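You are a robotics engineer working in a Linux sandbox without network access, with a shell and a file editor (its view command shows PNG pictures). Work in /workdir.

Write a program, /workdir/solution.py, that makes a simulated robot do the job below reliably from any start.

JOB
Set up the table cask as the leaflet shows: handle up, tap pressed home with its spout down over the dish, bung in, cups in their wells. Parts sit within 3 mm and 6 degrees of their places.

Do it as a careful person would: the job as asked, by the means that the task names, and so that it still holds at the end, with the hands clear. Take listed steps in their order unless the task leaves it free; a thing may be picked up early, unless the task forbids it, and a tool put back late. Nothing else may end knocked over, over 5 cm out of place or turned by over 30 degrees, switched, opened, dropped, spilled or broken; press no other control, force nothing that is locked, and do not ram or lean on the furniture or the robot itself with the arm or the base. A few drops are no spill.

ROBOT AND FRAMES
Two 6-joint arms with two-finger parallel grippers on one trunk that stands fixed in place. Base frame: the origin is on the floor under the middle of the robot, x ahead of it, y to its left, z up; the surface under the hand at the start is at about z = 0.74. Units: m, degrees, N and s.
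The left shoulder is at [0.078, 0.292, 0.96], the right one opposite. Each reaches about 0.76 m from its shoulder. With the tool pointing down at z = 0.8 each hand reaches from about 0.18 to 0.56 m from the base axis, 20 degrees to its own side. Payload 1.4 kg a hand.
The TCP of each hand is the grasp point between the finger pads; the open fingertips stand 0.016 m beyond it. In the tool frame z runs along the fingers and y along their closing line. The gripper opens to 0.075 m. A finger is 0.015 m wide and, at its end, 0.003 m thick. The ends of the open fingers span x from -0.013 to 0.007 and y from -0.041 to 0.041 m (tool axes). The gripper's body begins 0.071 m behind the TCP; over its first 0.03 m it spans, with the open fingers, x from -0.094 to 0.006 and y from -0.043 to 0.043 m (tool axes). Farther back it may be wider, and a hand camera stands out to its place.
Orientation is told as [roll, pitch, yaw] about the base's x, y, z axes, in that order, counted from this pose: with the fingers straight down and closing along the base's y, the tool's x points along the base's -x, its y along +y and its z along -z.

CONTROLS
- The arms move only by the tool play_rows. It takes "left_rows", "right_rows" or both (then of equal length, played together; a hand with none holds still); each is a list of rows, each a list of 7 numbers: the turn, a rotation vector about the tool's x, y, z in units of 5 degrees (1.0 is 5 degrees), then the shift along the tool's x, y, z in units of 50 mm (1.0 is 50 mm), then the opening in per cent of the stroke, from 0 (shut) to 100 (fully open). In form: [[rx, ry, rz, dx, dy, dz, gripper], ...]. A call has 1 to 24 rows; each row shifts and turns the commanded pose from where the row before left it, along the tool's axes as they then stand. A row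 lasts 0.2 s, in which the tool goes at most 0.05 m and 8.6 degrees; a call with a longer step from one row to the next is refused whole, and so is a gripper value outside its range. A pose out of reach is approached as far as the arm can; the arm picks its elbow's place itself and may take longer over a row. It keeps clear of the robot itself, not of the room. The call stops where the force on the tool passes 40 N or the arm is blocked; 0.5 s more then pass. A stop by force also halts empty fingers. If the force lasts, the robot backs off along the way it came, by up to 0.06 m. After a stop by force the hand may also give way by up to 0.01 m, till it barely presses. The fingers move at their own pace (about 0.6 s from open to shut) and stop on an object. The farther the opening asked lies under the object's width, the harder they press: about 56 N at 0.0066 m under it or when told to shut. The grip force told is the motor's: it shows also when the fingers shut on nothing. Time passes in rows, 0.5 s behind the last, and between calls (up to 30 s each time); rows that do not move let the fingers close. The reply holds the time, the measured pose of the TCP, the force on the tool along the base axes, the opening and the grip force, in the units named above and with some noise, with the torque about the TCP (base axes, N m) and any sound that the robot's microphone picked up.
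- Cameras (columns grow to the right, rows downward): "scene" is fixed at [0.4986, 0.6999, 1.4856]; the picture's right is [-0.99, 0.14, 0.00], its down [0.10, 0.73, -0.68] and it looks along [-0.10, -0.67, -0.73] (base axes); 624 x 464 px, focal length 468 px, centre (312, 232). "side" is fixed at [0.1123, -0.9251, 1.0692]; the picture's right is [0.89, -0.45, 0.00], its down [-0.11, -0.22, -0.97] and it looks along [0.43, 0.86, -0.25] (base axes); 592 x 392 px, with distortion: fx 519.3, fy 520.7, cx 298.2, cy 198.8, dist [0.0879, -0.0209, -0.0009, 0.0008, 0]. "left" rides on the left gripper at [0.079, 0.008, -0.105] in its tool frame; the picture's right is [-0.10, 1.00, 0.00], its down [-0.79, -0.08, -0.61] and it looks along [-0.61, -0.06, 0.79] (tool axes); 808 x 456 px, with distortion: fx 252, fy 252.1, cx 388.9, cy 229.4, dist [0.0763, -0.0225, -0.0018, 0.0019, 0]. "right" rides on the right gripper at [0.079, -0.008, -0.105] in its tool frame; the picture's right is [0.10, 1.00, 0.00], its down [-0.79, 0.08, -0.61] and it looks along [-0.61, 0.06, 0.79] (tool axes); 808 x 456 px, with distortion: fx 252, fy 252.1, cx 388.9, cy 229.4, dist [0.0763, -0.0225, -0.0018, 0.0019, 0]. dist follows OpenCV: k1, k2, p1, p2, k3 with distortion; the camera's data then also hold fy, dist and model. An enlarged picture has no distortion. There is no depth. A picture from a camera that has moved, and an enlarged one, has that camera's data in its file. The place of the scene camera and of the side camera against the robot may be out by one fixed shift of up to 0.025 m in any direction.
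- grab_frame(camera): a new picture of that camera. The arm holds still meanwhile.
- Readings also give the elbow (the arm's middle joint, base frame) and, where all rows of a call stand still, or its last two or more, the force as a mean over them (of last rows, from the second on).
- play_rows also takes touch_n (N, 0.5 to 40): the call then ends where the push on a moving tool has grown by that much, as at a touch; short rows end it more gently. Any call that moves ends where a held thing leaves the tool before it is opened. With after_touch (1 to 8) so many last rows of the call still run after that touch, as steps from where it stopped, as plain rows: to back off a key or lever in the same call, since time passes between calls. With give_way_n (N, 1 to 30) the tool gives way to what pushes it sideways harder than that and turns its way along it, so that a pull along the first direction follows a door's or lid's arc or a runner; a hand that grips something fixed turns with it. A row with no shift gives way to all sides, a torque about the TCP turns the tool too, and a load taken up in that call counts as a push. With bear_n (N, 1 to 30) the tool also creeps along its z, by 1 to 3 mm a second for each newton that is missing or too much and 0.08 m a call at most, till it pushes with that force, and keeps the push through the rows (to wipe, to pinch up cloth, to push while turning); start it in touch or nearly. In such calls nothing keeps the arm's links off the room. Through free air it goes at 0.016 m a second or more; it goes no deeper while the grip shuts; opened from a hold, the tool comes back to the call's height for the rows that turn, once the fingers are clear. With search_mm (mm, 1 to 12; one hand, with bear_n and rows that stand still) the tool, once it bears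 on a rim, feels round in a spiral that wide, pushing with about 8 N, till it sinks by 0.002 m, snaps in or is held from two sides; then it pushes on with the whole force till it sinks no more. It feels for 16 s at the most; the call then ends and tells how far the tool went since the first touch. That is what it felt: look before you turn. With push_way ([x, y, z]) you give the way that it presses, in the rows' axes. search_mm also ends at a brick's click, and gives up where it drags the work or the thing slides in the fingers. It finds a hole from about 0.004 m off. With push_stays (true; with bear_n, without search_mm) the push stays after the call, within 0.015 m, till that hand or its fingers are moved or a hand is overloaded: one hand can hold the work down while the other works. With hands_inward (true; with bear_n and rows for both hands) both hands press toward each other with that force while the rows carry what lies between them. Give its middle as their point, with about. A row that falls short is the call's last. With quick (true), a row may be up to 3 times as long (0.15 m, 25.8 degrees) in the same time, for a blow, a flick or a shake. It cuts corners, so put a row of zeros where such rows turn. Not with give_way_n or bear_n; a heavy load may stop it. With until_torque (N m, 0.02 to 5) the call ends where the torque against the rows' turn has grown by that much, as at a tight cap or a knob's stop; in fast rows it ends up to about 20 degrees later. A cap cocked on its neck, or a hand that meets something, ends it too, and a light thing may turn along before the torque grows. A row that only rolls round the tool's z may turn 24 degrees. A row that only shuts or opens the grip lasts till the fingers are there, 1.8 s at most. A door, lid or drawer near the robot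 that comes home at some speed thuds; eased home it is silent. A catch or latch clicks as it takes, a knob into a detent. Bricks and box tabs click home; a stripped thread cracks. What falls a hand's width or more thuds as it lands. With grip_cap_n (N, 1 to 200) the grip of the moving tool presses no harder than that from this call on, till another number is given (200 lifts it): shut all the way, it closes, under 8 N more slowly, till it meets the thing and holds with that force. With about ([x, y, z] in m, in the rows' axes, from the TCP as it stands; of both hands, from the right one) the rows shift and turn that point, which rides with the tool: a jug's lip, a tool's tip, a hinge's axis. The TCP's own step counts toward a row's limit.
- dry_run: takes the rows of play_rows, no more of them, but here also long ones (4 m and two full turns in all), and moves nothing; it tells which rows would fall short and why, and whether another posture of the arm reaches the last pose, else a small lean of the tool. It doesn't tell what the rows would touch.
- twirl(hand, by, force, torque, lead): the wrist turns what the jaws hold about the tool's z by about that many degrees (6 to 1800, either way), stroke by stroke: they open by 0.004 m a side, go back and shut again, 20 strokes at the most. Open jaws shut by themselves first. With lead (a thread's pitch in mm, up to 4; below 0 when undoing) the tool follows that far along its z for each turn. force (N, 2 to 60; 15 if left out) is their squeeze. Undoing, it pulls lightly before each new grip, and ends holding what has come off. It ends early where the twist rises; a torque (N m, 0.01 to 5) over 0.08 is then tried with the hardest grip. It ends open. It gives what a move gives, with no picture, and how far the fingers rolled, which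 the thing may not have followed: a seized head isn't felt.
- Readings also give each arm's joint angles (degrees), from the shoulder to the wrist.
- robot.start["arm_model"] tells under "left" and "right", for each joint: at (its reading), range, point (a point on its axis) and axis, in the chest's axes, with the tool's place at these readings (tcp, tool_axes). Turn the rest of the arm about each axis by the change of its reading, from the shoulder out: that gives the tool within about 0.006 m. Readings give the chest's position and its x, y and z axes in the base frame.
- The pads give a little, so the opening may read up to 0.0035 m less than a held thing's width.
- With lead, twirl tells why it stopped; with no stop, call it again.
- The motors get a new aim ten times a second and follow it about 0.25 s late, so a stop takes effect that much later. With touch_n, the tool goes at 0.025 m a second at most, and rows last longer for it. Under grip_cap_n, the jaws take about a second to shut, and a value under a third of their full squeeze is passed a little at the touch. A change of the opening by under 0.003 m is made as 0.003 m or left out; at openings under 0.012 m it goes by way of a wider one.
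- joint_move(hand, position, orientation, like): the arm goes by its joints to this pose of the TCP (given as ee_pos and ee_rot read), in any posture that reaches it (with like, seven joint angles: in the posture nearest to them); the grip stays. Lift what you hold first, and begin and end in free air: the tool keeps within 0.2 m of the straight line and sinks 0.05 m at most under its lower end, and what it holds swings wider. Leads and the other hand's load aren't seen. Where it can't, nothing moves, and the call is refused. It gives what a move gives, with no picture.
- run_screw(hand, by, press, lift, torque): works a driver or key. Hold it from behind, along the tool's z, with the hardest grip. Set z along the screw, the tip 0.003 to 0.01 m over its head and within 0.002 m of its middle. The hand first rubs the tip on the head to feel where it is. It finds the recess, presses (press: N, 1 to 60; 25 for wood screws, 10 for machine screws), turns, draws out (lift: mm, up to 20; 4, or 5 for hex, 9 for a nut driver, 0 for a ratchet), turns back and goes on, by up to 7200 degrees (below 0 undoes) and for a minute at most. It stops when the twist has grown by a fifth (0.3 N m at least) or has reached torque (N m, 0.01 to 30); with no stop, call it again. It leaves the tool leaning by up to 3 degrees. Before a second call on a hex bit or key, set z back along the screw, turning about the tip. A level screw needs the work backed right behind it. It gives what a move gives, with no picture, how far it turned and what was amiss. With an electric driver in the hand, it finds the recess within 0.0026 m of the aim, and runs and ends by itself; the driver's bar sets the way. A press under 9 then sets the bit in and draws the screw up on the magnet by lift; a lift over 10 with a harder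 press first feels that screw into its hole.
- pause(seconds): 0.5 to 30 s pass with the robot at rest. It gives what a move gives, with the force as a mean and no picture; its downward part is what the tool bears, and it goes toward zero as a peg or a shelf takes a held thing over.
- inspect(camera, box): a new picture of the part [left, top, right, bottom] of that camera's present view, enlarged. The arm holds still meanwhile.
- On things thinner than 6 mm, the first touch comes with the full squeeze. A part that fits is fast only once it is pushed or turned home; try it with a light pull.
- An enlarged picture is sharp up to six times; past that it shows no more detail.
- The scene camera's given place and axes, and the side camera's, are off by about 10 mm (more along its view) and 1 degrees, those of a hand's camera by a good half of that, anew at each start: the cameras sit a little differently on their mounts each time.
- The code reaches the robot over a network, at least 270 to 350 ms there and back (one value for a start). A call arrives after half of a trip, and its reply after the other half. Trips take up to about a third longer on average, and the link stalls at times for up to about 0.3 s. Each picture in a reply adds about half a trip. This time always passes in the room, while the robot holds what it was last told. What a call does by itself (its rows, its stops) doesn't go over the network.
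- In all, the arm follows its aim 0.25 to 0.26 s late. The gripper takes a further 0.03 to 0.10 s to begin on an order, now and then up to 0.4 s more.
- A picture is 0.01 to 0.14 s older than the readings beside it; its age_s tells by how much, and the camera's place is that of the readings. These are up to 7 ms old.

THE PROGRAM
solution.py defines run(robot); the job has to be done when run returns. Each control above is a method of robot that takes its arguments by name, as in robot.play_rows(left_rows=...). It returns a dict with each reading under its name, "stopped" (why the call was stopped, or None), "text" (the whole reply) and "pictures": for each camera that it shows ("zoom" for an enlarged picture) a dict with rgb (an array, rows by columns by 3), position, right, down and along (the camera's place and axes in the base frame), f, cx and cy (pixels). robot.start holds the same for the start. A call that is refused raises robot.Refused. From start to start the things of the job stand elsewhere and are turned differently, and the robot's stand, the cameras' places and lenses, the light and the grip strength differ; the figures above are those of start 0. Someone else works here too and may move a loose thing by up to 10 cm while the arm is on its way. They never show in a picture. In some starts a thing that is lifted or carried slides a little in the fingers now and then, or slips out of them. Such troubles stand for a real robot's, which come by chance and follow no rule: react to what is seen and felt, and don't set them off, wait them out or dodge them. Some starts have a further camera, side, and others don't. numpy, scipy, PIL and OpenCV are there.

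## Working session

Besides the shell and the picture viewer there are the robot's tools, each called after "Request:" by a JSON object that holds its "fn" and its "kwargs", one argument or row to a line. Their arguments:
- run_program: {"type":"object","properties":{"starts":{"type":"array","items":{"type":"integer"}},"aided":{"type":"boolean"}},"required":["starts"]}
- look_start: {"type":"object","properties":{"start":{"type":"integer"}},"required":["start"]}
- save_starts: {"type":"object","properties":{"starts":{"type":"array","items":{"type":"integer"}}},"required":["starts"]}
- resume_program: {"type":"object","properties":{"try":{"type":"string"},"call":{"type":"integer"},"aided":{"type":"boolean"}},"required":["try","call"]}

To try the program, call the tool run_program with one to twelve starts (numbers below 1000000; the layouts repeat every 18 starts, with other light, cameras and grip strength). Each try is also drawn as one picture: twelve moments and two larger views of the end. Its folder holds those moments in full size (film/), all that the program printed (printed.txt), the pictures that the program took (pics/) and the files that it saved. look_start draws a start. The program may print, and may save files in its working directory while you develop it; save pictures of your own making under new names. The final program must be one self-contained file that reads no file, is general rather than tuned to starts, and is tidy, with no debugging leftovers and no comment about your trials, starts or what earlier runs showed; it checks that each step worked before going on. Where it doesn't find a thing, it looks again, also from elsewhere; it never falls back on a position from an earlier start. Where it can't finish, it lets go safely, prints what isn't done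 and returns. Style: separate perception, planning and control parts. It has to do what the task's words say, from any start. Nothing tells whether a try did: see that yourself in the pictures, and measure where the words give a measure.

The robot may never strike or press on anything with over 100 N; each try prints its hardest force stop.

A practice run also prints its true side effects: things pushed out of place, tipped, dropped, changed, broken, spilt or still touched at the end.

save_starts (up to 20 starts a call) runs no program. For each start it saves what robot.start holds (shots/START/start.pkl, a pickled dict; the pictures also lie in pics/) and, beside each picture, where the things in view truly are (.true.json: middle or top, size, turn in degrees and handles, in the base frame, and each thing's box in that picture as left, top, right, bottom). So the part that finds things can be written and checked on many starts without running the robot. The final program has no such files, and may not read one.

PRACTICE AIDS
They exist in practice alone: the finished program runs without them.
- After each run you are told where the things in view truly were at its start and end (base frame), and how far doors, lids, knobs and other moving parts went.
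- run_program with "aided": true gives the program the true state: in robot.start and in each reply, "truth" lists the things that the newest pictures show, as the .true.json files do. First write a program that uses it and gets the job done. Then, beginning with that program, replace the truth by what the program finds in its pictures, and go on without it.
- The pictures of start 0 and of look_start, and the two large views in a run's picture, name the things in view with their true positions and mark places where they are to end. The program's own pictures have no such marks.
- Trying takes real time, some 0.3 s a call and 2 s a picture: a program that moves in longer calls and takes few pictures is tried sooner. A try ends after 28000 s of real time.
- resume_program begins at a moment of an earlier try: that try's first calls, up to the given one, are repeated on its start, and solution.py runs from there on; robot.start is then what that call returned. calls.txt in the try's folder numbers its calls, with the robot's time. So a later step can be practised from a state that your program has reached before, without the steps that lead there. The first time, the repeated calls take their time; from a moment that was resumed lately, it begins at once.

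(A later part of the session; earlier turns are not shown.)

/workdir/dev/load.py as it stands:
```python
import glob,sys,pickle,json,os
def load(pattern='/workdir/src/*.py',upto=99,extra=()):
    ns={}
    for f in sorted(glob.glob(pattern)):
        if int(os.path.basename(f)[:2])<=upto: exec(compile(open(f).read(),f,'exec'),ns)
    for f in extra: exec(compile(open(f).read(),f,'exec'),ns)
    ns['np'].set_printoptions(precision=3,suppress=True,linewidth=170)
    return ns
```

```bash
cd /workdir; cat src/64_plan.py src/63_seats.py
```

```text
class Stop:
    """A pose on a thing's way, with each arm's Stations for bringing it there and for taking it on.

    In the air, giver holds the thing at the joint angles q.
    """

    def __init__(self, T, bring, take, cost=0.0, giver=None, q=None):
        self.T, self.bring, self.take, self.cost, self.giver, self.q = T, bring, take, cost, giver, q

    def least(self, grasps):
        return min(((take.costs + grasps.costs).min() for take in self.take.values()), default=np.inf)


class OneGrasp:
    """Stands for Stations where only the grasp k is of use."""

    def __init__(self, T, grasps, k):
        self.tools, self.ways = T @ grasps.tools, np.zeros((len(grasps.costs), 3))
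        self.costs = np.where(np.arange(len(grasps.costs)) == k, 0, np.inf)


class Move:
    """One carry: an arm takes a thing with the grasp k at one stop and leaves it at the next.

    via are the stops between the first and the last one of the whole chain.
    """

    def __init__(self, limb, grasps, k, chain, cost):
        self.limb, self.cost, self.via, self.in_air = limb, cost, chain[1:-1], bool(chain[1].giver)
        self.width, self.opening = grasps.widths[k], grasps.openings[k]
        take, bring = chain[0].take[limb], chain[1].bring[limb]
        self.start = chain[0].T
        self.grasp, self.take_way = inverse(self.start) @ take.tools[k], take.ways[k]
        self.goal, self.leave_way = bring.tools[k] @ inverse(self.grasp), bring.ways[k]


class Planner:
    TABLE_COST = 4
    HANDOVER_COST = 8

    def __init__(self, world):
        self.world = world
        self.rng = np.random.default_rng(0)

    def park(self, limb):
        """Joint angles that keep an arm out of the other's way."""
        return np.array([-limb.sign * 75, -15, 100, 80, 0, 0]) * DEG

    def space(self, limb, without=()):
        """An arm's space while the other one is parked."""
        return Space(self.world, limb, without, self.park(self.world.other(limb)))

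    def viewpoint(self, limb, point):
        """Joint angles at which the hand points at a spot of the table from well above all things."""
        places = self.rng.uniform((0.24, point[1] - 0.2, 1.0), (0.5, point[1] + 0.2, 1.12), (400, 3))
        tools = frame(point - places, np.cross(Z, places - limb.root[:3, 3]), places)
        q = limb.solve(tools)
        fine = limb.margin(q) > 5 * DEG
        if not fine.any():
            return None
        free = Space(self.world, limb).clearance(q[fine], STROKE) >= FAR
        return q[fine][free][np.argmin(tools[fine][free, 2, 2])] if free.any() else None

    def stop(self, thing, T, grasps, up=Z, cost=0.0):
        stations = {limb: Stations(self.space(limb, [thing]), thing.kind, T, grasps, up,
                                   len(grasps.costs) - 1 if limb is thing.limb else None)
                    for limb in self.world.limbs}
        return Stop(T, stations, stations, cost)

    def hold(self, limb, tap):
        """The Move by which an arm takes hold of the seated cask, well away from the tap's place."""
        cask = self.world.one(CASK)
        grasps = clear_of(cask_holds(), cask, self.world.riders(cask))
        stations = Stations(self.space(limb, [cask, tap]), CASK, cask.T, grasps, lift=0)
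        k = np.flatnonzero(np.isfinite(stations.costs))
        if not len(k):
            return None
        balls = ball_centres(limb.frames(limb.solve(stations.tools[k])))
        room = (norm(balls - apply(cask.T @ TAP_SEAT, [0, 0.03, 0.12])) - BALL_RADII).min(1)
        costs = stations.costs[k] + grasps.costs[k] + 60 * np.maximum(0.16 - room, 0)
        return Move(limb, grasps, k[costs.argmin()], [Stop(cask.T, {limb: stations}, {limb: stations})] * 2,
                    costs.min())

    def seat_stop(self, thing, seat, grasps):
        """The stop at a seat. One arm has the tap by its barrel while the other holds the cask."""
        if seat.kind is not TAP:
            return self.stop(thing, shift(seat.up * seat.loose) @ seat.T, grasps, seat.up)
        stations = {}
        for limb in self.world.limbs:
            hold = self.hold(self.world.other(limb), thing)
            if hold:
                space = Space(self.world, limb, [thing], hold.limb.solve(hold.goal @ hold.grasp), [hold.width])
                stations[limb] = Stations(space, TAP, seat.T, grasps, seat.up,
                                          len(grasps.costs) - 1 if limb is thing.limb else None)
                askew = 1 - grasps.tools[:, 2, 2] ** 2
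                stations[limb].costs += np.where(grasps.widths > 14 * MM, hold.cost + 6 * askew, np.inf)
        return Stop(seat.T, stations, stations)

    def handover(self, thing, grasps, k, giver, q):
        """The stop where the giver, at the joint angles q, holds a thing out with the grasp k."""
        tool = giver.frames(q)[6]
        T = tool @ inverse(grasps.tools[k])
        taker = self.world.other(giver)
        space = Space(self.world, taker, [thing], q, [grasps.widths[k], grasps.openings[k]])
        return Stop(T, {giver: OneGrasp(T, grasps, k)},
                    {taker: Stations(space, thing.kind, T, grasps, tool[:3, 2])}, self.HANDOVER_COST, giver, q)

    def table_stops(self, thing, goal, grasps, haste=1):
        """Stops on free parts of the table: first the roomy ones and, with haste, those on the way."""
        kind = thing.kind
        spots = np.c_[self.rng.uniform((0.28, -0.5), (0.62, 0.5), (600, 2)), np.full(600, TABLE_Z + 0.02)]
        room = np.full(len(spots), 0.12)
        for other in self.world.known():
            if not other.goes_with(thing):
                local = apply(inverse(other.T), spots)
                room = np.min([room] + [solid.distance(local) for solid in other.kind.solids], 0)
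        detour = norm(spots - thing.middle) + norm(spots - goal[:3, 3])
        order = np.argsort((0.3 + 0.7 * haste) * detour - 5 * room + self.rng.uniform(0, 0.3, len(spots)))
        for spot in spots[order[room[order] > 0.8 * kind.radius + 15 * MM]]:
            rest = min(kind.stands, key=lambda rest: angle_between(rest[2, :3], thing.T[2, :3]))
            T = (shift(*spot[:2], TABLE_Z) @ spin(Z, self.rng.uniform(0, 2 * np.pi))
                 @ shift(-apply(rest, kind.middle) * [1, 1, 0]) @ rest)
            yield self.stop(thing, T, grasps, cost=self.TABLE_COST)

    def air_stops(self, thing, grasps, stops):
        """Handovers from grasps that can be had at one of the stops to grasps that suit the goal."""
        givers = [(limb, take.costs + grasps.costs) for stop in stops if stop is not stops[1]
                  for limb, take in stop.take.items() if np.isfinite(take.costs).any()]
        while givers and thing.kind is not CASK:
            giver, costs = givers[int(len(givers) * self.rng.uniform() ** 3)]
            taker = self.world.other(giver)
            wanted = stops[1].bring[taker].costs if taker in stops[1].bring else np.zeros(len(costs))
            k, j = (np.argmin(c + self.rng.uniform(0, 5, len(c)))
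                    for c in (costs, np.where(np.isfinite(wanted), wanted, 99) + grasps.costs))
            tools = pose(Rotation.random(300, self.rng).as_matrix(),
                         self.rng.uniform((0.3, -0.08, 0.92), (0.5, 0.08, 1.1), (300, 3)))
            q = giver.solve(tools)
            met = tools @ inverse(grasps.tools[k]) @ grasps.tools[j]
            ease = np.minimum(giver.margin(q), taker.margin(taker.solve(met)))
            q = q[np.argmax(ease)]
            if ease.max() > 8 * DEG and self.space(giver, [thing]).clearance(q[None], STROKE)[0] >= FAR:
                yield self.handover(thing, grasps, k, giver, q)
            else:
                yield Stop(None, {}, {})

    def first_stop(self, thing):
        """The thing's grasps, the one that holds it now being the last, and the stop where it is."""
        grasps = clear_of(grasps_of(thing.kind), thing, self.world.riders(thing))
        holder = thing.limb
        if not holder:
            first = self.stop(thing, thing.T, grasps)
            if thing.kind.radius < SMALL and first.least(grasps) > 13:
                turned = askew(thing.kind, grasps)
                costs = np.min([take.costs for take in self.stop(thing, thing.T, turned).take.values()], 0)
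                grasps = grasps + turned[np.argsort(costs)[:40]]
                first = self.stop(thing, thing.T, grasps)
            return grasps, first
        grasps = grasps + Grasps([inverse(thing.place.value)], [holder.opening + 2 * MM], 0, 0.2)
        first = self.handover(thing, grasps, len(grasps.costs) - 1, holder, holder.q)
        first.take[holder] = first.bring[holder]
        return grasps, first

    def next_move(self, thing, seat, before=None):
        """The first carry of the cheapest chain that brings a thing to a seat, or None.

        The stops of the Move before are tried first.
        """
        grasps, first = self.first_stop(thing)
        stops = [first, self.seat_stop(thing, seat, grasps)]
        floor = stops[0].least(grasps) + stops[1].least(grasps)
        if not np.isfinite(floor):
            return None
        for stop in before.via if before else ():
            if not stop.giver:
                stops.append(self.stop(thing, stop.T, grasps, cost=stop.cost))
            elif stop.giver is thing.limb:
                stops.append(self.handover(thing, grasps, len(grasps.costs) - 1, stop.giver, stop.q))

        def carries(a, b):
            return {limb: a.take[limb].costs + b.bring[limb].costs + grasps.costs + b.cost + 0.1
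                    for limb in a.take if limb in b.bring}

        on_table = self.table_stops(thing, seat.T, grasps)
        known = {}
        for batch in range(12):
            for a, b in itertools.product(stops, stops):
                if (a, b) not in known:
                    known[a, b] = min((c.min() for c in carries(a, b).values()), default=np.inf)
            lengths = np.array([[known[a, b] for b in stops] for a in stops])
            total, after = dijkstra(lengths.T, indices=1, return_predecessors=True)
            if total[0] < max(floor + 8 + 5 * batch, before.cost if before else 0):
                break
            stops += itertools.islice(on_table, 12)
            stops += itertools.islice(self.air_stops(thing, grasps, stops), 20 * (batch > 0))
        if after[0] < 0:
            return None
        chain = [0]
        while chain[-1] != 1:
            chain.append(after[chain[-1]])
        limb, costs = min(carries(first, stops[chain[1]]).items(), key=lambda item: item[1].min())
        return Move(limb, grasps, costs.argmin(), [stops[k] for k in chain], total[0])

    def move_aside(self, thing):
        """The Move that leaves a thing on a free and handy part of the table, or None."""
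        grasps, first = self.first_stop(thing)
        moves = []
        for count, stop in enumerate(itertools.islice(self.table_stops(thing, thing.T, grasps, 0), 200)):
            for limb in [thing.limb] if thing.limb else self.world.limbs:
                costs = first.take[limb].costs + stop.bring[limb].costs + grasps.costs + 2 * stop.least(grasps)
                if np.isfinite(costs.min()):
                    moves.append(Move(limb, grasps, costs.argmin(), [first, stop], costs.min()))
            if len(moves) > 12 or moves and count > 40:
                break
        return min(moves, key=lambda move: move.cost, default=None)

    def pick_cost(self, thing):
        grasps, first = self.first_stop(thing)
        return first.least(grasps)

    def shut_in(self, seats):
        """The small things that are far easier to take now than when the cask lies in its saddles."""
        small = [thing for thing in self.world.known() if thing.kind.radius < SMALL and not thing.base]
        with self.world.imagined():
            for thing, seat in zip([*self.world.all(SADDLE), self.world.one(CASK)],
                                   [seat for seat in seats if seat.kind in (SADDLE, CASK)]):
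                thing.mount(seat.base, seat.place, 1, 1)
            later = {thing: self.pick_cost(thing) for thing in small}
        return [thing for thing in small if later[thing] > 9 and later[thing] > self.pick_cost(thing) + 3]


class Seat:
    """The place on the thing base where the leaflet wants a thing of some kind.

    The thing's point tip goes in first, and for the length depth. It has to meet its place within
    slack, and takes up to force to go home. The hand may let go of it when it is loose above its place.
    """

    FITS = {  # tip, depth, slack, loose (millimetres), forces
        SADDLE: (-10, 9, 0.6, 2, (5, 10, 16)),
        DISH: (0, 11, 0.8, 3, (2, 4)),
        CASK: (70, 0, 0.9, 0, (3,)),
        TAP: (-11, 10, 0.5, 0, range(2, 37, 2)),
        BUNG: (0, 10, 0.6, 0, (5, 12, 20)),
        CUP: (0, 11, 0.9, 3, (2, 4)),
    }
    SHIFT, TURN = 2.2 * MM, 4.5 * DEG

    def __init__(self, kind, base, place, needs=()):
        self.kind, self.base, self.place, self.needs = kind, base, place, needs
        *lengths, self.forces = self.FITS[kind]
        tip, self.depth, self.slack, self.loose = np.array(lengths) * MM
        self.tip = tip * Z
        self.tight = kind in (TAP, BUNG)

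    @property
    def T(self):
        return self.base.T @ self.place

    @property
    def up(self):
        """The way out of the seat."""
        return self.base.T[:3, 2] if self.kind is CASK else self.T[:3, 2]

    def height(self, thing):
        return (apply(thing.T, self.tip) - apply(self.T, self.tip)) @ self.up

    def errors(self, thing):
        """How far a thing is shifted and turned from this place."""
        T = inverse(self.T) @ thing.T
        turned = angle_between(T[:3, 2], Z) if self.kind.round else norm(pose_twist(T @ self.kind.same)[:, 3:]).min()
        return norm(apply(T, self.kind.middle) - self.kind.middle), turned

    def holds(self, thing, leeway=1):
        shifted, turned = self.errors(thing)
        return (thing.known and thing.kind is self.kind and not thing.limb
                and shifted < leeway * self.SHIFT and turned < leeway * self.TURN)


def leaflet_steps(world):
    """The seats in the leaflet's order; among seats of a kind, those farthest from the robot first."""
    plinth, cask = world.one(PLINTH), world.one(CASK)

    def on_plinth(kind, places):
        return sorted((Seat(kind, plinth, place) for place in places), key=lambda seat: -seat.T[0, 3])

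    saddles, dish = on_plinth(SADDLE, SADDLE_SEATS), Seat(DISH, plinth, DISH_SEAT)
    cradle = Seat(CASK, plinth, CASK_SEAT, saddles)
    return (saddles + [dish, cradle, Seat(TAP, cask, TAP_SEAT, [cradle]), Seat(BUNG, cask, BUNG_SEAT, [cradle])]
            + on_plinth(CUP, CUP_SEATS))
```

```bash
cd /workdir; cat src/62_grasps.py src/66_tow.py
```

```text
# ======================================================================================
# Planning: grasps, and the moves that bring a thing to its seat
# ======================================================================================

JAW_ROOM = 8 * MM
BACK_OFF = 50 * MM
LIFT = 36 * MM


class Grasps:
    """Ways to hold a thing: poses of the tool in the thing's frame, widths of the jaws, costs,
    and the torques that they bear well."""

    def __init__(self, tools, widths, costs, holds):
        self.tools, self.widths = np.asarray(tools), np.asarray(widths)
        self.costs, self.holds = (np.broadcast_to(a, self.widths.shape) for a in (costs, holds))
        self.openings = np.minimum(self.widths + 2 * JAW_ROOM, STROKE)

    def __add__(self, other):
        return Grasps(*(np.concatenate([a, b]) for a, b in zip(self.arrays(), other.arrays())))

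    def __getitem__(self, index):
        return Grasps(*(a[index] for a in self.arrays()))

    def arrays(self):
        return self.tools, self.widths, self.costs, self.holds


def pinches(kind, point, across, widths, depth, best, cost, hold=0.2):
    """Grasps that close along across on a point, which lies depth beyond the TCP.

    All lengths are in millimetres. best is the direction that the fingers should rather point in.
    """
    tilts = np.arange(-180, 180, 9) * DEG
    pad = at(min(0, 0.45 * depth - 5), 0, depth)
    flips = spin(Z, np.array([0] if kind.round else [0, np.pi]))
    square = frame(best - across * (across @ best), across, np.array(point) * MM)
    tools = (square @ spin(Y, tilts)[:, None] @ flips @ inverse(pad)).reshape(-1, 4, 4)
    gap = body_gap(kind.solids, np.eye(4))
    found = np.full(len(tools), np.nan)
    for width in np.arange(widths[-1], widths[0] - 0.1, -1) * MM:
        found[hand_gap(gap, tools, width) > -0.6 * MM] = width
    costs = cost + 0.5 * np.repeat(tilts, len(flips)) ** 2
    grasps = Grasps(tools, found, costs, hold)[np.isfinite(found)]
    return grasps[hand_gap(gap, grasps.tools, grasps.openings) > 1.6 * MM]


def about_z(degrees):
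    return turn(Z * degrees * DEG) @ X


@functools.cache
def cask_holds():
    """Grasps by which a hand holds the seated cask against the tap."""
    rows = [((0, y, 32), turn(Y * a * DEG) @ X, [24], 11, -Y, (y - 56) / 3) for y in (57, 59) for a in range(0, 180, 15)]
    rows += [((0, 82, z), about_z(a), [15.6], 4, turn(Z * a * DEG) @ -Y, 5 + abs(a) / 30 + (z - 78) / 10)
             for z in (78, 86) for a in (-45, -30, -15, 0, 15, 30, 45)]
    return functools.reduce(Grasps.__add__, (pinches(CASK, *row) for row in rows))


@functools.cache
def tow_grasps(kind):
    """Grasps by which a hand slides the plinth, or the rack by one of its saddles."""
    if kind is SADDLE:
        rows = [((x, 0, z), turn(X * a * DEG) @ Y, [12, 22], 7, -Z, abs(a) / 3 + x / 50)
                for x, z in ((0, 36), (26, 44)) for a in range(-20, 21, 5)]
        return functools.reduce(Grasps.__add__, (pinches(SADDLE, *row) for row in rows))
    walls = [((np.sign(x) * 123, y), X, 1) for x, y in CUP_WELLS] + [((0, -103.7), Y, 0)]
    tools = [at(*point, PLINTH_TOP - 7.5) @ frame(-Z, side * across) @ spin(Y, tilt * DEG) @ at(-1, 0, -15)
             for point, across, _ in walls for side in (1, -1) for tilt in (-20, -10, 0, 10, 20)]
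    return Grasps(tools, np.full(len(tools), 13.5 * MM), np.repeat([wall[2] for wall in walls], 10), 1)


@functools.cache
def grasps_of(kind):
    rows = {
        SADDLE: [((x, 0, z), Y, [12], depth, -Z, cost) for x, z, depth, cost in (
            (0, 33, 4, 0), (26, 41, 4, 0.3), (41, 58, 4, 0.8), (45, 65, 9, 1.5))]
        + [((0, 0, 17), Z, [54], 10, Y, 3)],
        CASK: [((0, 82, z), about_z(a), [15.6], 4, turn(Z * a * DEG) @ -(Y + Z), abs(a) / 40 + (z - 80) / 40)
               for z in (82, 92, 102) for a in (-30, -15, 0, 15, 30)]
        + [((0, -20, z), about_z(a), [24], 11, -Z, (z - 146) / 3, 0.05)
           for z in (146, 147.5, 149) for a in range(0, 180, 15)],
        TAP: [((0, 0, z), about_z(a), [18], depth, -Z, depth / 8)
              for z in (10, 13) for depth in (7, 9.5) for a in (30, 45, 60, 80, 100, 120, 135, 150)]
        + [((0, 0, 34), about_z(a), [18], depth, -Z, abs(a) / 30) for depth in (6, 9) for a in (-30, -15, 0, 15, 30)]
        + [((x, 19, 28), Z, [4.3], 11, -Y, 0.5) for x in (-8, 0, 8)]
        + [((0, 0, 37), about_z(a), [18], 11, -Z, 3) for a in (80, 100)]
        + [((0, 0, 14.5), Z, [51], 9, -Y, 1.5), ((0, -0.6, 28), Y, [47], 10, -Z, 2)],
        DISH: [((0, 0, 18), X, [48], 10, -Z, 0), ((0, 0, 11), X, [48], 7, -Z, 0.5)],
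        CUP: [((0, 0, z), X, [40, 45], depth, -Z, cost) for z, depth, cost in ((40, 3, 0), (42, 8, 0.3), (43, 11, 1.5))],
        BUNG: [((0, 0, z), X, [22], depth, -Z, cost) for z, depth, cost in ((23, 9, 0), (24.5, 11, 1))]
        + [((0, 0, 5), X, [12.5], 11, Z, 1)],
    }[kind]
    return functools.reduce(Grasps.__add__, (pinches(kind, *row) for row in rows))


def clear_of(grasps, thing, riders):
    """The grasps of a thing that keep off what it bears."""
    for rider in riders:
        gap = body_gap(rider.kind.solids, inverse(thing.T) @ rider.T)
        grasps = grasps[hand_gap(gap, grasps.tools, grasps.openings) > 3 * MM]
    return grasps


def askew(kind, grasps):
    """The grasps again, each turned off its closing line; the thing turns to suit as the jaws shut."""
    leans = at(0, 0, 9) @ pose(turn(np.array([X, -X, Z, -Z]) * 24 * DEG)) @ at(0, 0, -9)
    tools = (grasps.tools[:, None] @ leans).reshape(-1, 4, 4)
    widths, costs, holds = (np.repeat(a, len(leans)) for a in grasps.arrays()[1:])
    turned = Grasps(tools, widths + 5 * MM, costs + 9, holds)
    return turned[hand_gap(body_gap(kind.solids, np.eye(4)), tools, turned.openings) > 1.6 * MM]


def tips_over(kind, T, grasp):
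    """Whether this is the upright cask held by its handle, which would swing in the jaws if lifted."""
    return (kind is CASK and T[2, 2] > 0.9) & (grasp[..., 1, 3] > 55 * MM)


def tipping(T):
    """Moves that tip the upright cask over on the table till its handle is nearly on top, then lift it."""
    middle = apply(T, 70 * MM * Z)
    turns = shift(middle) @ pose(turn(np.outer(np.linspace(0, 72, 9) * DEG, T[:3, 0]))) @ shift(-middle)
    lowest = apply(turns @ T, CASK.points)[..., 2].min(1)
    moves = shift(np.outer(lowest[0] - lowest + 2 * MM, Z)) @ turns
    return np.r_[moves[1:], [shift(Z * LIFT) @ moves[-1]]]


class Stations:
    """For each grasp, the best way for one arm to take or leave a thing at the pose T.

    The thing comes and goes along up. The open hand comes and goes along ways. costs are infinite
    where there is no way. held is the grasp that the arm has already, which may come closer to things.
    """

    def __init__(self, space, kind, T, grasps, up=Z, held=None, lift=LIFT):
        self.space, self.T = space, T
        count = len(grasps.costs)
        tools = ((T @ kind.same)[:, None] @ grasps.tools).reshape(-1, 4, 4)
        openings, widths = (np.tile(a, len(kind.same)) for a in (grasps.openings, grasps.widths))
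        self.least = np.tile(np.where(np.arange(count) == held, -0.5 * MM, 1.2 * MM), len(kind.same))
        costs = self.rate(tools, openings, np.zeros(len(tools)))
        levers = norm((apply(T, kind.middle) - tools[:, :3, 3])[:, :2])
        tipped = np.tile(tips_over(kind, T, grasps.tools), len(kind.same))
        for share in (1, 0.5):
            costs = self.rate(shift(up * lift * share) @ tools, widths, costs)
        if tipped.any():
            moves = tipping(T)[2::2]
            if min(gap(moves @ T, kind.points).min() for gap in space.gaps) < 6 * MM:
                costs[tipped] = np.inf
            for move in moves:
                costs = np.where(tipped, self.rate(move @ tools, widths, np.where(tipped, costs, np.inf)), costs)
            levers[tipped] = 0
        ways = np.zeros((len(tools), 3))
        best = np.full(len(tools), np.inf)
        for rise in (0, 1, 9):
            way = unit(rise * Z - tools[:, :3, 2])
            tried = np.where(costs + 0.1 * rise ** 0.5 < best - 0.2, costs + 0.1 * rise ** 0.5, np.inf)
            for share in (1, 0.5, 0.25):
                tried = self.rate(shift(way * BACK_OFF * share) @ tools, openings, tried,
                                  body_gap(kind.solids, T))
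            ways[tried < best], best = way[tried < best], np.minimum(tried, best)
        best += (levers * kind.mass * norm(GRAVITY) / np.tile(grasps.holds, len(kind.same))) ** 2
        pick = best.reshape(-1, count).argmin(0) * count + np.arange(count)
        self.tools, self.ways, self.costs = tools[pick], ways[pick], best[pick]

    def rate(self, tools, openings, costs, own_gap=None):
        """The costs, raised to those of having the tool at these poses."""
        limb = self.space.limb
        costs = costs.copy()
        k = np.flatnonzero(np.isfinite(costs))
        q = limb.solve(tools[k])
        margins = limb.margin(q)
        costs[k[margins <= 0]] = np.inf
        k, q, margins = k[margins > 0], q[margins > 0], margins[margins > 0]
        if len(k):
            gaps = self.space.clearance(q, openings[k])
            if own_gap:
                gaps = np.minimum(gaps, hand_gap(own_gap, tools[k], openings[k]))
            strain = 10 / (1 + margins / (2 * DEG)) + 0.4 * np.sum(q[:, 3:] ** 2 * [0.3, 1, 0.3], 1)
            cramp = 8 * MM / np.maximum(gaps, 1.2 * MM)
            costs[k] = np.maximum(costs[k], np.where(gaps > self.least[k], strain + cramp, np.inf))
        return costs


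class Towing:
    """Plans a short slide of the rack or the plinth where the arms can't work well at its place."""

    EASY = 3.5
    SHIFTS = [(0, 0)] + [(length, angle) for length in (19, 38) for angle in (90, 135, 180, 225, 270)]
    TURNS = (0, -12, 12, -18, 18, -23, 23)

    def __init__(self, world, planner):
        self.world, self.planner = world, planner

    def rack_tasks(self):
        """For each saddle in the rack, the nearer one first, a function that rates taking it out."""
        saddles = sorted(self.world.riders(self.world.one(RACK)), key=lambda saddle: saddle.T[0, 3])

        def rate(k):
            for saddle in saddles[:k]:
                saddle.known = False
            return self.planner.pick_cost(saddles[k])
        return [functools.partial(rate, k) for k in range(len(saddles))]

    def plinth_tasks(self, seats, empty):
        """For each empty seat, a function that rates filling it once those before it are filled."""
        spare = [thing for thing in self.world.things if not any(seat.holds(thing) for seat in seats)]
        things = [spare.pop([thing.kind for thing in spare].index(seat.kind)) for seat in empty]

        def rate(k):
            for thing, seat in zip(things[:k], empty):
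                thing.mount(seat.base, seat.place, 1, 1)
            grasps = grasps_of(empty[k].kind)
            return self.planner.seat_stop(things[k], empty[k], grasps).least(grasps) - 8 * (empty[k].kind is TAP)
        return [functools.partial(rate, k) for k in range(len(empty))]

    def strain(self, base, T, task):
        """How much harder than easy a task is with the base at the pose T."""
        with self.world.imagined():
            base.put(T, 1, 1)
            return np.clip(task() - self.EASY, 0, 100)

    def crowding(self, base, T):
        """The cost of what the base meets on its way to T; only the empty block may be nudged."""
        move = pose_twist(inverse(base.T) @ T)
        poses = np.array([base.T @ twist_pose(share * move) for share in (0, 0.35, 0.7, 1)])
        cost = 0
        for other in self.world.known():
            if not other.goes_with(base):
                gaps = body_gap(other.kind.solids, other.T)(poses, surface_points(base.kind.mesh, 8 * MM))
                lack = min(gaps[0] - 1 * MM, 8 * MM) - gaps.min()
                if lack > 0:
                    cost += 3 + lack / (4 * MM) if other.kind is BLOCK and lack < 18 * MM else np.inf
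        return cost

    def carry(self, base, T):
        """The cheapest (handle, Move) that slides the base to the pose T."""
        best = None
        for handle in [base] if base.kind is PLINTH else self.world.riders(base):
            grasps = clear_of(tow_grasps(handle.kind), handle, self.world.riders(handle))
            slide = T @ inverse(base.T)
            for limb in self.world.limbs:
                take = Stations(self.planner.space(limb, [handle]), handle.kind, handle.T, grasps, lift=0)
                with self.world.imagined():
                    base.put(T, 1, 1)
                    leave = Stations(self.planner.space(limb, [handle]), handle.kind, handle.T, grasps, lift=0)
                same = norm((slide @ take.tools - leave.tools).reshape(-1, 16)) < 1e-3
                costs = np.where(same, take.costs + leave.costs + grasps.costs, np.inf)
                if costs.min() < (best[1].cost if best else np.inf):
                    chain = [Stop(handle.T, {}, {limb: take}), Stop(None, {limb: leave}, {})]
                    best = handle, Move(limb, grasps, costs.argmin(), chain, costs.min())
        return best

    def plan(self, base, home, tasks):
        """The (handle, Move) that best eases the tasks and keeps the base near home, or None."""
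        strains = [self.strain(base, base.T, task) for task in tasks]
        tasks = [tasks[k] for k in np.argsort(strains)[::-1]]
        options = [(3 + length / 25 + (turn_ / 16) ** 2,
                    shift(about_z(angle) * length * MM) @ home @ spin(Z, turn_ * DEG))
                   for length, angle in self.SHIFTS for turn_ in self.TURNS]
        least, best = sum(strains), None
        for cost, T in sorted(options, key=lambda option: option[0]):
            if cost < least:
                cost += self.crowding(base, T)
            for task in tasks:
                if cost < least:
                    cost += self.strain(base, T, task)
            tow = self.carry(base, T) if cost < least else None
            if tow and cost + 0.2 * tow[1].cost < least:
                least, best = cost + 0.2 * tow[1].cost, tow
        return best
```

```bash
cd /workdir; cat dev/x4.py dev/lag3.py dev/dbg.py dev/resume.py
```

```text
def ramp_call(self,fh,fp,amp=0.6,down=None,**opt):
    arm,seat,hp=self.arm,self.seat,self.helper
    point=apply(self.hold.grasp,self.PAD); lever=(point[1]-TAP_SEAT[1,3])/(112*MM-point[2])
    q=arm.angles_for(self.tool(max(self.height-1*MM,0)),self.tip)
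    down=fh*lever if down is None else down
    sh=np.r_[np.linspace(0,1,7)[1:],np.ones(12),np.linspace(1,0,7)[1:]][:,None]
    sw=np.resize([1,1,-1,-1],13); sw=np.stack([sw[k:k+12] for k in (1,0,0,0,1,1)],1); sw=np.r_[np.zeros((6,6)),sw,np.zeros((6,6))]*amp*ROCKING
    a=arm.aims(q,0,-sh*fp*seat.up,self.tip)+sw; h=hp.aims(self.held_at,0,sh*(seat.up*fh-down*Z)-3*Z,self.PAD)
    log('ramp',fh,fp,down,opt,'lag',((h[9]-hp.limb.reading)/DEG).round(1),((a[9]-arm.limb.reading)/DEG).round(1))
    try: arm.play(a,hp,h,**opt)
    except Trouble: pass
    self.look_after_push()
def experiment(j):
    h=j.hands; w=j.world; tap=w.one(TAP); seat=j.seats[4]; m=j.planner.next_move(tap,seat); self=Tapping(h,tap,seat,m); self.held_at=self.helper.limb.q; self.helper.play([self.helper_aims(0)]*2); self.arm.snapped=False
    for fh,fp in ((2,5),(8,10),(12,14),(14,17),(14,20),(14,23),(14,26),(14,29),(14,32),(14,35),(14,38),(14,42),(14,46)):
        ramp_call(self,fh,fp)
        if self.arm.snapped or self.height>4*MM and fp>12 or D.reply['stopped']: break
import sys,time; sys.path.insert(0,'/workdir/dev')
from load import *
globals().update(load(extra=['/workdir/dev/aid.py']))
rows=[((0,y,32),turn(Y*a*DEG)@X,[24],11,-Y,0) for y in (57,59,61) for a in range(0,180,10)]
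G=functools.reduce(Grasps.__add__,(pinches(CASK,*r) for r in rows)); PAD=np.array([0,0,9])*MM
print(len(G.costs),np.unique((np.arcsin(-G.tools[:,1,2])/DEG).round(),return_counts=True))
# rear braces
rng_=np.random.default_rng(0); N=6000
a=rng_.uniform(0,2*np.pi,N); b=rng_.uniform(-25,25,N)*DEG; z=np.c_[np.cos(a)*np.cos(b),np.sin(a)*np.cos(b),np.sin(b)]
R=frame(z,np.cross(z,rng_.normal(size=(N,3))),np.zeros((N,3)))
pts=np.concatenate([p for p in FINGER_POINTS.values()]); tip=pts[pts[:,2]>10*MM]; loc=apply(R,tip); top=loc[np.arange(N),loc[...,2].argmax(1)]
B=shift(np.array([0,-20,1.0])*MM-top)@R; ok=hand_gap(body_gap(CASK.solids,np.eye(4)),B,np.zeros(N))>-1.5*MM; B=B[ok]; print('braces',len(B))
def caps(l,tools,F,pad):
    q=l.solve(tools); fr=l.frames(q); p=fr[:,6,:3,:3]@pad+fr[:,6,:3,3]; J=jacobian(fr,p); lag=np.einsum('nij,ni->nj',J[:,:3],F)/STIFFNESS; t=np.einsum('nij,nj->ni',J,lag)
    q0=q-l.zero.value; rng=np.where(lag>0,JOINT_HIGH+2*DEG-q0,JOINT_LOW-2*DEG-q0)/lag
    return q,lag,np.array([28*DEG/abs(lag).max(1),44*DEG/norm(t[:,3:]),0.2/norm(t[:,:3]),rng.min(1)]).T
for run,name in (('020_start0','w0331'),('020_start1','w0277'),('020_start3','w0441'),('020_start5',sorted(os.path.basename(f)[:-4] for f in glob.glob('/workdir/runs/020_start5/w04*.pkl'))[0])):
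    w,d=load_dump(run,name); P=Planner(w); tap=w.one(TAP); cask=w.one(CASK); up=cask.T[:3,2]
    print(run,cask.middle)
    for l in w.limbs:
        sp=P.space(l,[cask,tap]); S=Stations(sp,CASK,cask.T,G,lift=0); k=np.flatnonzero(np.isfinite(S.costs))
        if len(k):
            pt=G.tools[k,:3,:3]@PAD+G.tools[k,:3,3]; lever=(pt[:,1]+0.02)/(112*MM-pt[:,2]); q,lag,c=caps(l,S.tools[k],up-lever[:,None]*Z,PAD)
            for i in np.argsort(-c[:,[0,3]].min(1))[:2]: print('  boss',l.name,len(k),c[i].round(),f'cost {S.costs[k[i]]:.1f}',(q[i]/DEG).round(),S.tools[k[i],:3,2].round(2),(lag[i]/DEG).round(2),(pt[i]/MM).round())
        T=cask.T@B; q=l.solve(T); k=np.flatnonzero(l.margin(q)>2*DEG)
        if len(k): k=k[sp.clearance(q[k],0.0*np.ones(len(k)))>3*MM]
        if len(k):
            q,lag,c=caps(l,T[k],np.tile(up-0.15*Z,(len(k),1)),np.array([0,0,0.013]))
            for i in np.argsort(-c.min(1))[:2]: print('  rear',l.name,len(k),c[i].round(),(q[i]/DEG).round(),T[k[i],:3,2].round(2),T[k[i],:3,0].round(1),(lag[i]/DEG).round(2))
import time, traceback
from PIL import Image
np.set_printoptions(precision=3,suppress=True,linewidth=170)
NAMES={'cask plinth':PLINTH,'cask saddle':SADDLE,'table cask':CASK,'wooden bung':BUNG,'drip dish':DISH,'tasting cup':CUP,'brass tap':TAP,'tap block':BLOCK,'saddle rack':RACK}
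class D: job=None; n=0; t=0; calls=0; log=None; reply=None; t0=time.time(); rocks=0
def log(*a):
    if D.log is None: D.log=open('log.txt','w')
    print(f'{D.calls:4d} {D.t:6.0f}',*a,file=D.log,flush=True)
def say(*a): log(*a); print(D.calls,*a)
def tw(A,B): return (pose_twist(inverse(A)@B)/np.repeat([MM,DEG],3)).round(1)
def wrap(cls,name):
    old=getattr(cls,name)
    def deco(f): setattr(cls,name,lambda s,*a,**k:f(lambda:old(s,*a,**k),s,*a,**k))
    return deco
def save(camera,picture,tag=''):
    w=D.job.world; im=np.ascontiguousarray(picture.rgb.copy()); scr=w.screens(camera); C=inverse(camera.T)
    for th in w.known():
        o=Outline(th.kind.mesh,C@th.T,picture,scr(th),300)
        if len(o)==0: continue
        off,st=edge_peaks(picture,o,3); good=(st*np.exp(-0.5*off**2)).max(1)>0.15
        for u,g in zip(o.pixels,good): cv2.circle(im,tuple(np.round(u*16).astype(int)),12,(0,255,0) if g else (255,0,255),-1,cv2.LINE_AA,4)
    Image.fromarray(im).save(f'v{D.calls:04d}{tag}_{camera.name}.jpg',quality=85)
def dump(tag=''):
    import pickle
    w=D.job.world; ix=lambda b:None if b is None else ('L',w.limbs.index(b)) if isinstance(b,Limb) else ('T',w.things.index(b))
    pickle.dump(dict(f=w.filter.save(),things=[(ix(t.base),t.known) for t in w.things],limbs=[(l.aim,l.reading,l.torques,l.opening) for l in w.limbs],homes={w.things.index(k):v for k,v in D.job.homes.items()},
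        start=D.start,arms=[(a.droop,a.friction,a.grip,a.gripped,a.exit) for a in D.job.hands.arms.values()],calls=D.calls),open(f'w{D.calls:04d}{tag}.pkl','wb'))
class Proxy:
    def __init__(s,r): s.r=r; s.start=r.start; s.Refused=r.Refused
    def __getattr__(s,k):
        def f(**kw):
            r=getattr(s.r,k)(**kw); D.calls+=1; D.t=r.get('t',D.t)
            if k!='inspect': D.reply=r
            if r.get('stopped'): say('STOPPED',r['stopped'].replace('stopped in row','row').split(';')[0][:90])
            for l in r['text'].split('\n'):
                if 'sound' in l.lower() or 'heard' in l.lower(): log('SOUND',l[:100])
            return r
        return f
@wrap(Eyes,'track')
def _(old,s,thing,shots,upsets):
    T=thing.T; m=old(); main=len(upsets)>2
    if main and (m is None or m<0.8 or far_apart(T,thing.T,4*MM,6*DEG)) or m==0: log('    track',thing.kind.name,'main' if main else 'mark',m and round(m,2),[c.name for c,_ in shots],tw(T,thing.T))
    if main and m is not None and m<0.7:
        for c,p in shots: save(c,p)
    return m
@wrap(Finder,'identify')
def _(old,s,things,camera,middle):
    th=old(); log('  identify',camera.name,things[-1].kind.name,middle[:2],'->',th and (th.kind.name,th.middle,round(yaw_of(th.T)/DEG),th.T[2,:3].round(1))); return th
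@wrap(Job,'survey')
def _(old,s):
    old(); out=''
    for t in s.robot.start.get('truth',[]):
        if t['name'] in NAMES:
            d=[norm((x.middle-t['centre'])[:2]) for x in s.world.all(NAMES[t['name']]) if x.known]
            if not d or min(d)>0.008: out+=f" {t['name']} {d and round(min(d)*1e3)}"
    say('survey missing',[t.kind.name for t in s.missing()],'off:',out)
    for c in s.world.cameras: save(c,s.eyes.zoom(c),'s')
    dump('s')
@wrap(Job,'fetch')
def _(old,s,thing): log('FETCH',thing.kind.name,thing.middle); old(); log('  fetched',thing.middle)
@wrap(Hands,'put_down')
def _(old,s,thing,move,by_sight=True): old(); log('  put down',thing.kind.name,'air' if move.in_air else 'table',tw(move.goal,thing.T))
@wrap(Arm,'follow')
def _(old,s,*a,**k):
    old(); d=(s.limb.aim-s.limb.reading)/DEG
    if abs(d).max()>4: log('    lag',s.limb.name,d.round(1),(s.limb.reading/DEG).round())
@wrap(Job,'recover')
def _(old,s,trouble): dump('t'); say('TROUBLE',trouble,'@',[f.name for f in traceback.extract_tb(trouble.__traceback__) if f.name not in('_','<lambda>')][-3:]); return old()
@wrap(Job,'fill')
def _(old,s,seat):
    log('FILL',seat.kind.name,seat.T[:3,3]); dump(); old()
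    th=min(s.world.all(seat.kind),key=lambda t:seat.errors(t)[0]); e=seat.errors(th); log('  =>',f'{e[0]/MM:.1f} mm {e[1]/DEG:.1f} deg',tw(seat.T,th.T))
    if not seat.holds(th): say('off',seat.kind.name,tw(seat.T,th.T))
@wrap(Planner,'next_move')
def _(old,s,thing,seat,before=None):
    t=time.time(); m=old()
    log('  plan',m and (m.limb.name,''.join('A' if x.giver else 'T' for x in m.via),round(m.cost,1),round(m.width/MM),(m.grasp[:3,3]/MM).round(),m.grasp[:3,2].round(1)),f'{time.time()-t:.0f}s'); return m
@wrap(Hands,'pick')
def _(old,s,thing,move): old(); log('  picked',round(move.limb.opening/MM,1),tw(move.grasp,inverse(thing.place.value)))
@wrap(Hands,'tow')
def _(old,s,base,handle,move):
    T=base.T; g=move.goal@inverse(handle.T)@T; log('TOW',base.kind.name,tw(T,g),move.limb.name,move.width); old(); say('towed',base.kind.name,tw(T,g)[[0,1,5]],'got',tw(T,base.T)[[0,1,5]])
@wrap(Arm,'rock')
def _(old,s,*a): D.rocks+=1; return old()
@wrap(Arm,'line_up')
def _(old,s,tool,point,way,gap,tol,tries=10):
    n=D.rocks; m=old()
    if tries: D.last=f'    line_up J{s.lead_joint(point,way)+1} {D.rocks-n} rocks {m/MM:.2f}'
    else: log(D.last,f'seen {m/MM:.2f}')
    return m
@wrap(Seating,'look_after_push')
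def _(old,s):
    old(); w=s.hands.world; pl=w.one(PLINTH); x=''
    if s.seat.kind is TAP: x=f" cask {tw(pl.T@CASK_SEAT,s.seat.base.T)} sad {[round(float(np.arcsin((inverse(pl.T)@t.T)[1,2])/DEG),1) for t in w.all(SADDLE)]} Fh {D.reply[s.helper.limb.name+'_contact_force']}"
    log('    pushed',tw(s.seat.base.T@s.place,s.thing.T),'F',D.reply[s.limb.name+'_contact_force'],x)
def slim(st):
    st={k:v for k,v in st.items() if k!='text'}; st['pictures']={k:{**p,'rgb':p['rgb'].shape} for k,p in st['pictures'].items()}; return st
def fat(st):
    st=dict(st); st['pictures']={k:{**p,'rgb':np.zeros(p['rgb'],np.uint8)} for k,p in st['pictures'].items()}; return st
def restore(j,d):
    w=j.world; w.filter.restore(d['f'])
    for t,(b,k) in zip(w.things,d['things']):
        t.known=k; t.base=None if b is None else (w.limbs if b[0]=='L' else w.things)[b[1]]
        if t.limb: t.limb.held=t
    for l,v in zip(w.limbs,d['limbs']): l.aim,l.reading,l.torques,l.opening=v
    for a in j.hands.arms.values(): a.grip=0 if a.limb.held else 100*a.limb.opening/STROKE; a.gripped=a.limb.opening
    for a,v in zip(j.hands.arms.values(),d.get('arms',[])): a.droop,a.friction,a.grip,a.gripped,a.exit=v
    j.homes={w.things[k]:v for k,v in d['homes'].items()}; j.seats=leaflet_steps(w); D.calls=d['calls']
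STATE=None
def experiment(j): j.finish()
def run(robot):
    p=Proxy(robot)
    if STATE:
        import pickle,base64,zlib
        d=pickle.loads(zlib.decompress(base64.b64decode(STATE))); D.start=d['start']; p.start=fat(D.start); D.job=j=Job(p); restore(j,d)
    else: D.start=slim(robot.start); D.job=j=Job(p)
    try: experiment(j) if STATE else j.run()
    finally:
        say('errors',' '.join(f"{s.kind.name[:3]} {min(s.errors(t) for t in j.world.all(s.kind))[0]/MM:.1f}/{min(s.errors(t) for t in j.world.all(s.kind))[1]/DEG:.1f}" for s in j.seats),f't {D.t:.0f} real {time.time()-D.t0:.0f}')
"""python dev/resume.py RUN DUMP [extra.py]: builds solution.py to go on from that dump."""
import sys,pickle,re,base64,zlib,subprocess
run,name=sys.argv[1:3]; d=pickle.load(open(f'/workdir/runs/{run}/{name}.pkl','rb'))
if 'start' not in d:
    st=pickle.load(open(f"/workdir/shots/{run.split('start')[1]}/start.pkl",'rb')); st={k:v for k,v in st.items() if k!='text'}
    st['pictures']={k:{**p,'rgb':p['rgb'].shape} for k,p in st['pictures'].items()}; d['start']=st; d['calls']=int(name[1:5])
open('/tmp/state.py','w').write('STATE=%r\n'%base64.b64encode(zlib.compress(pickle.dumps(d))).decode())
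subprocess.run(['python','/workdir/build.py','/workdir/dev/dbg.py','/tmp/state.py']+sys.argv[3:]); print('resume',run,'call',d['calls'])
```

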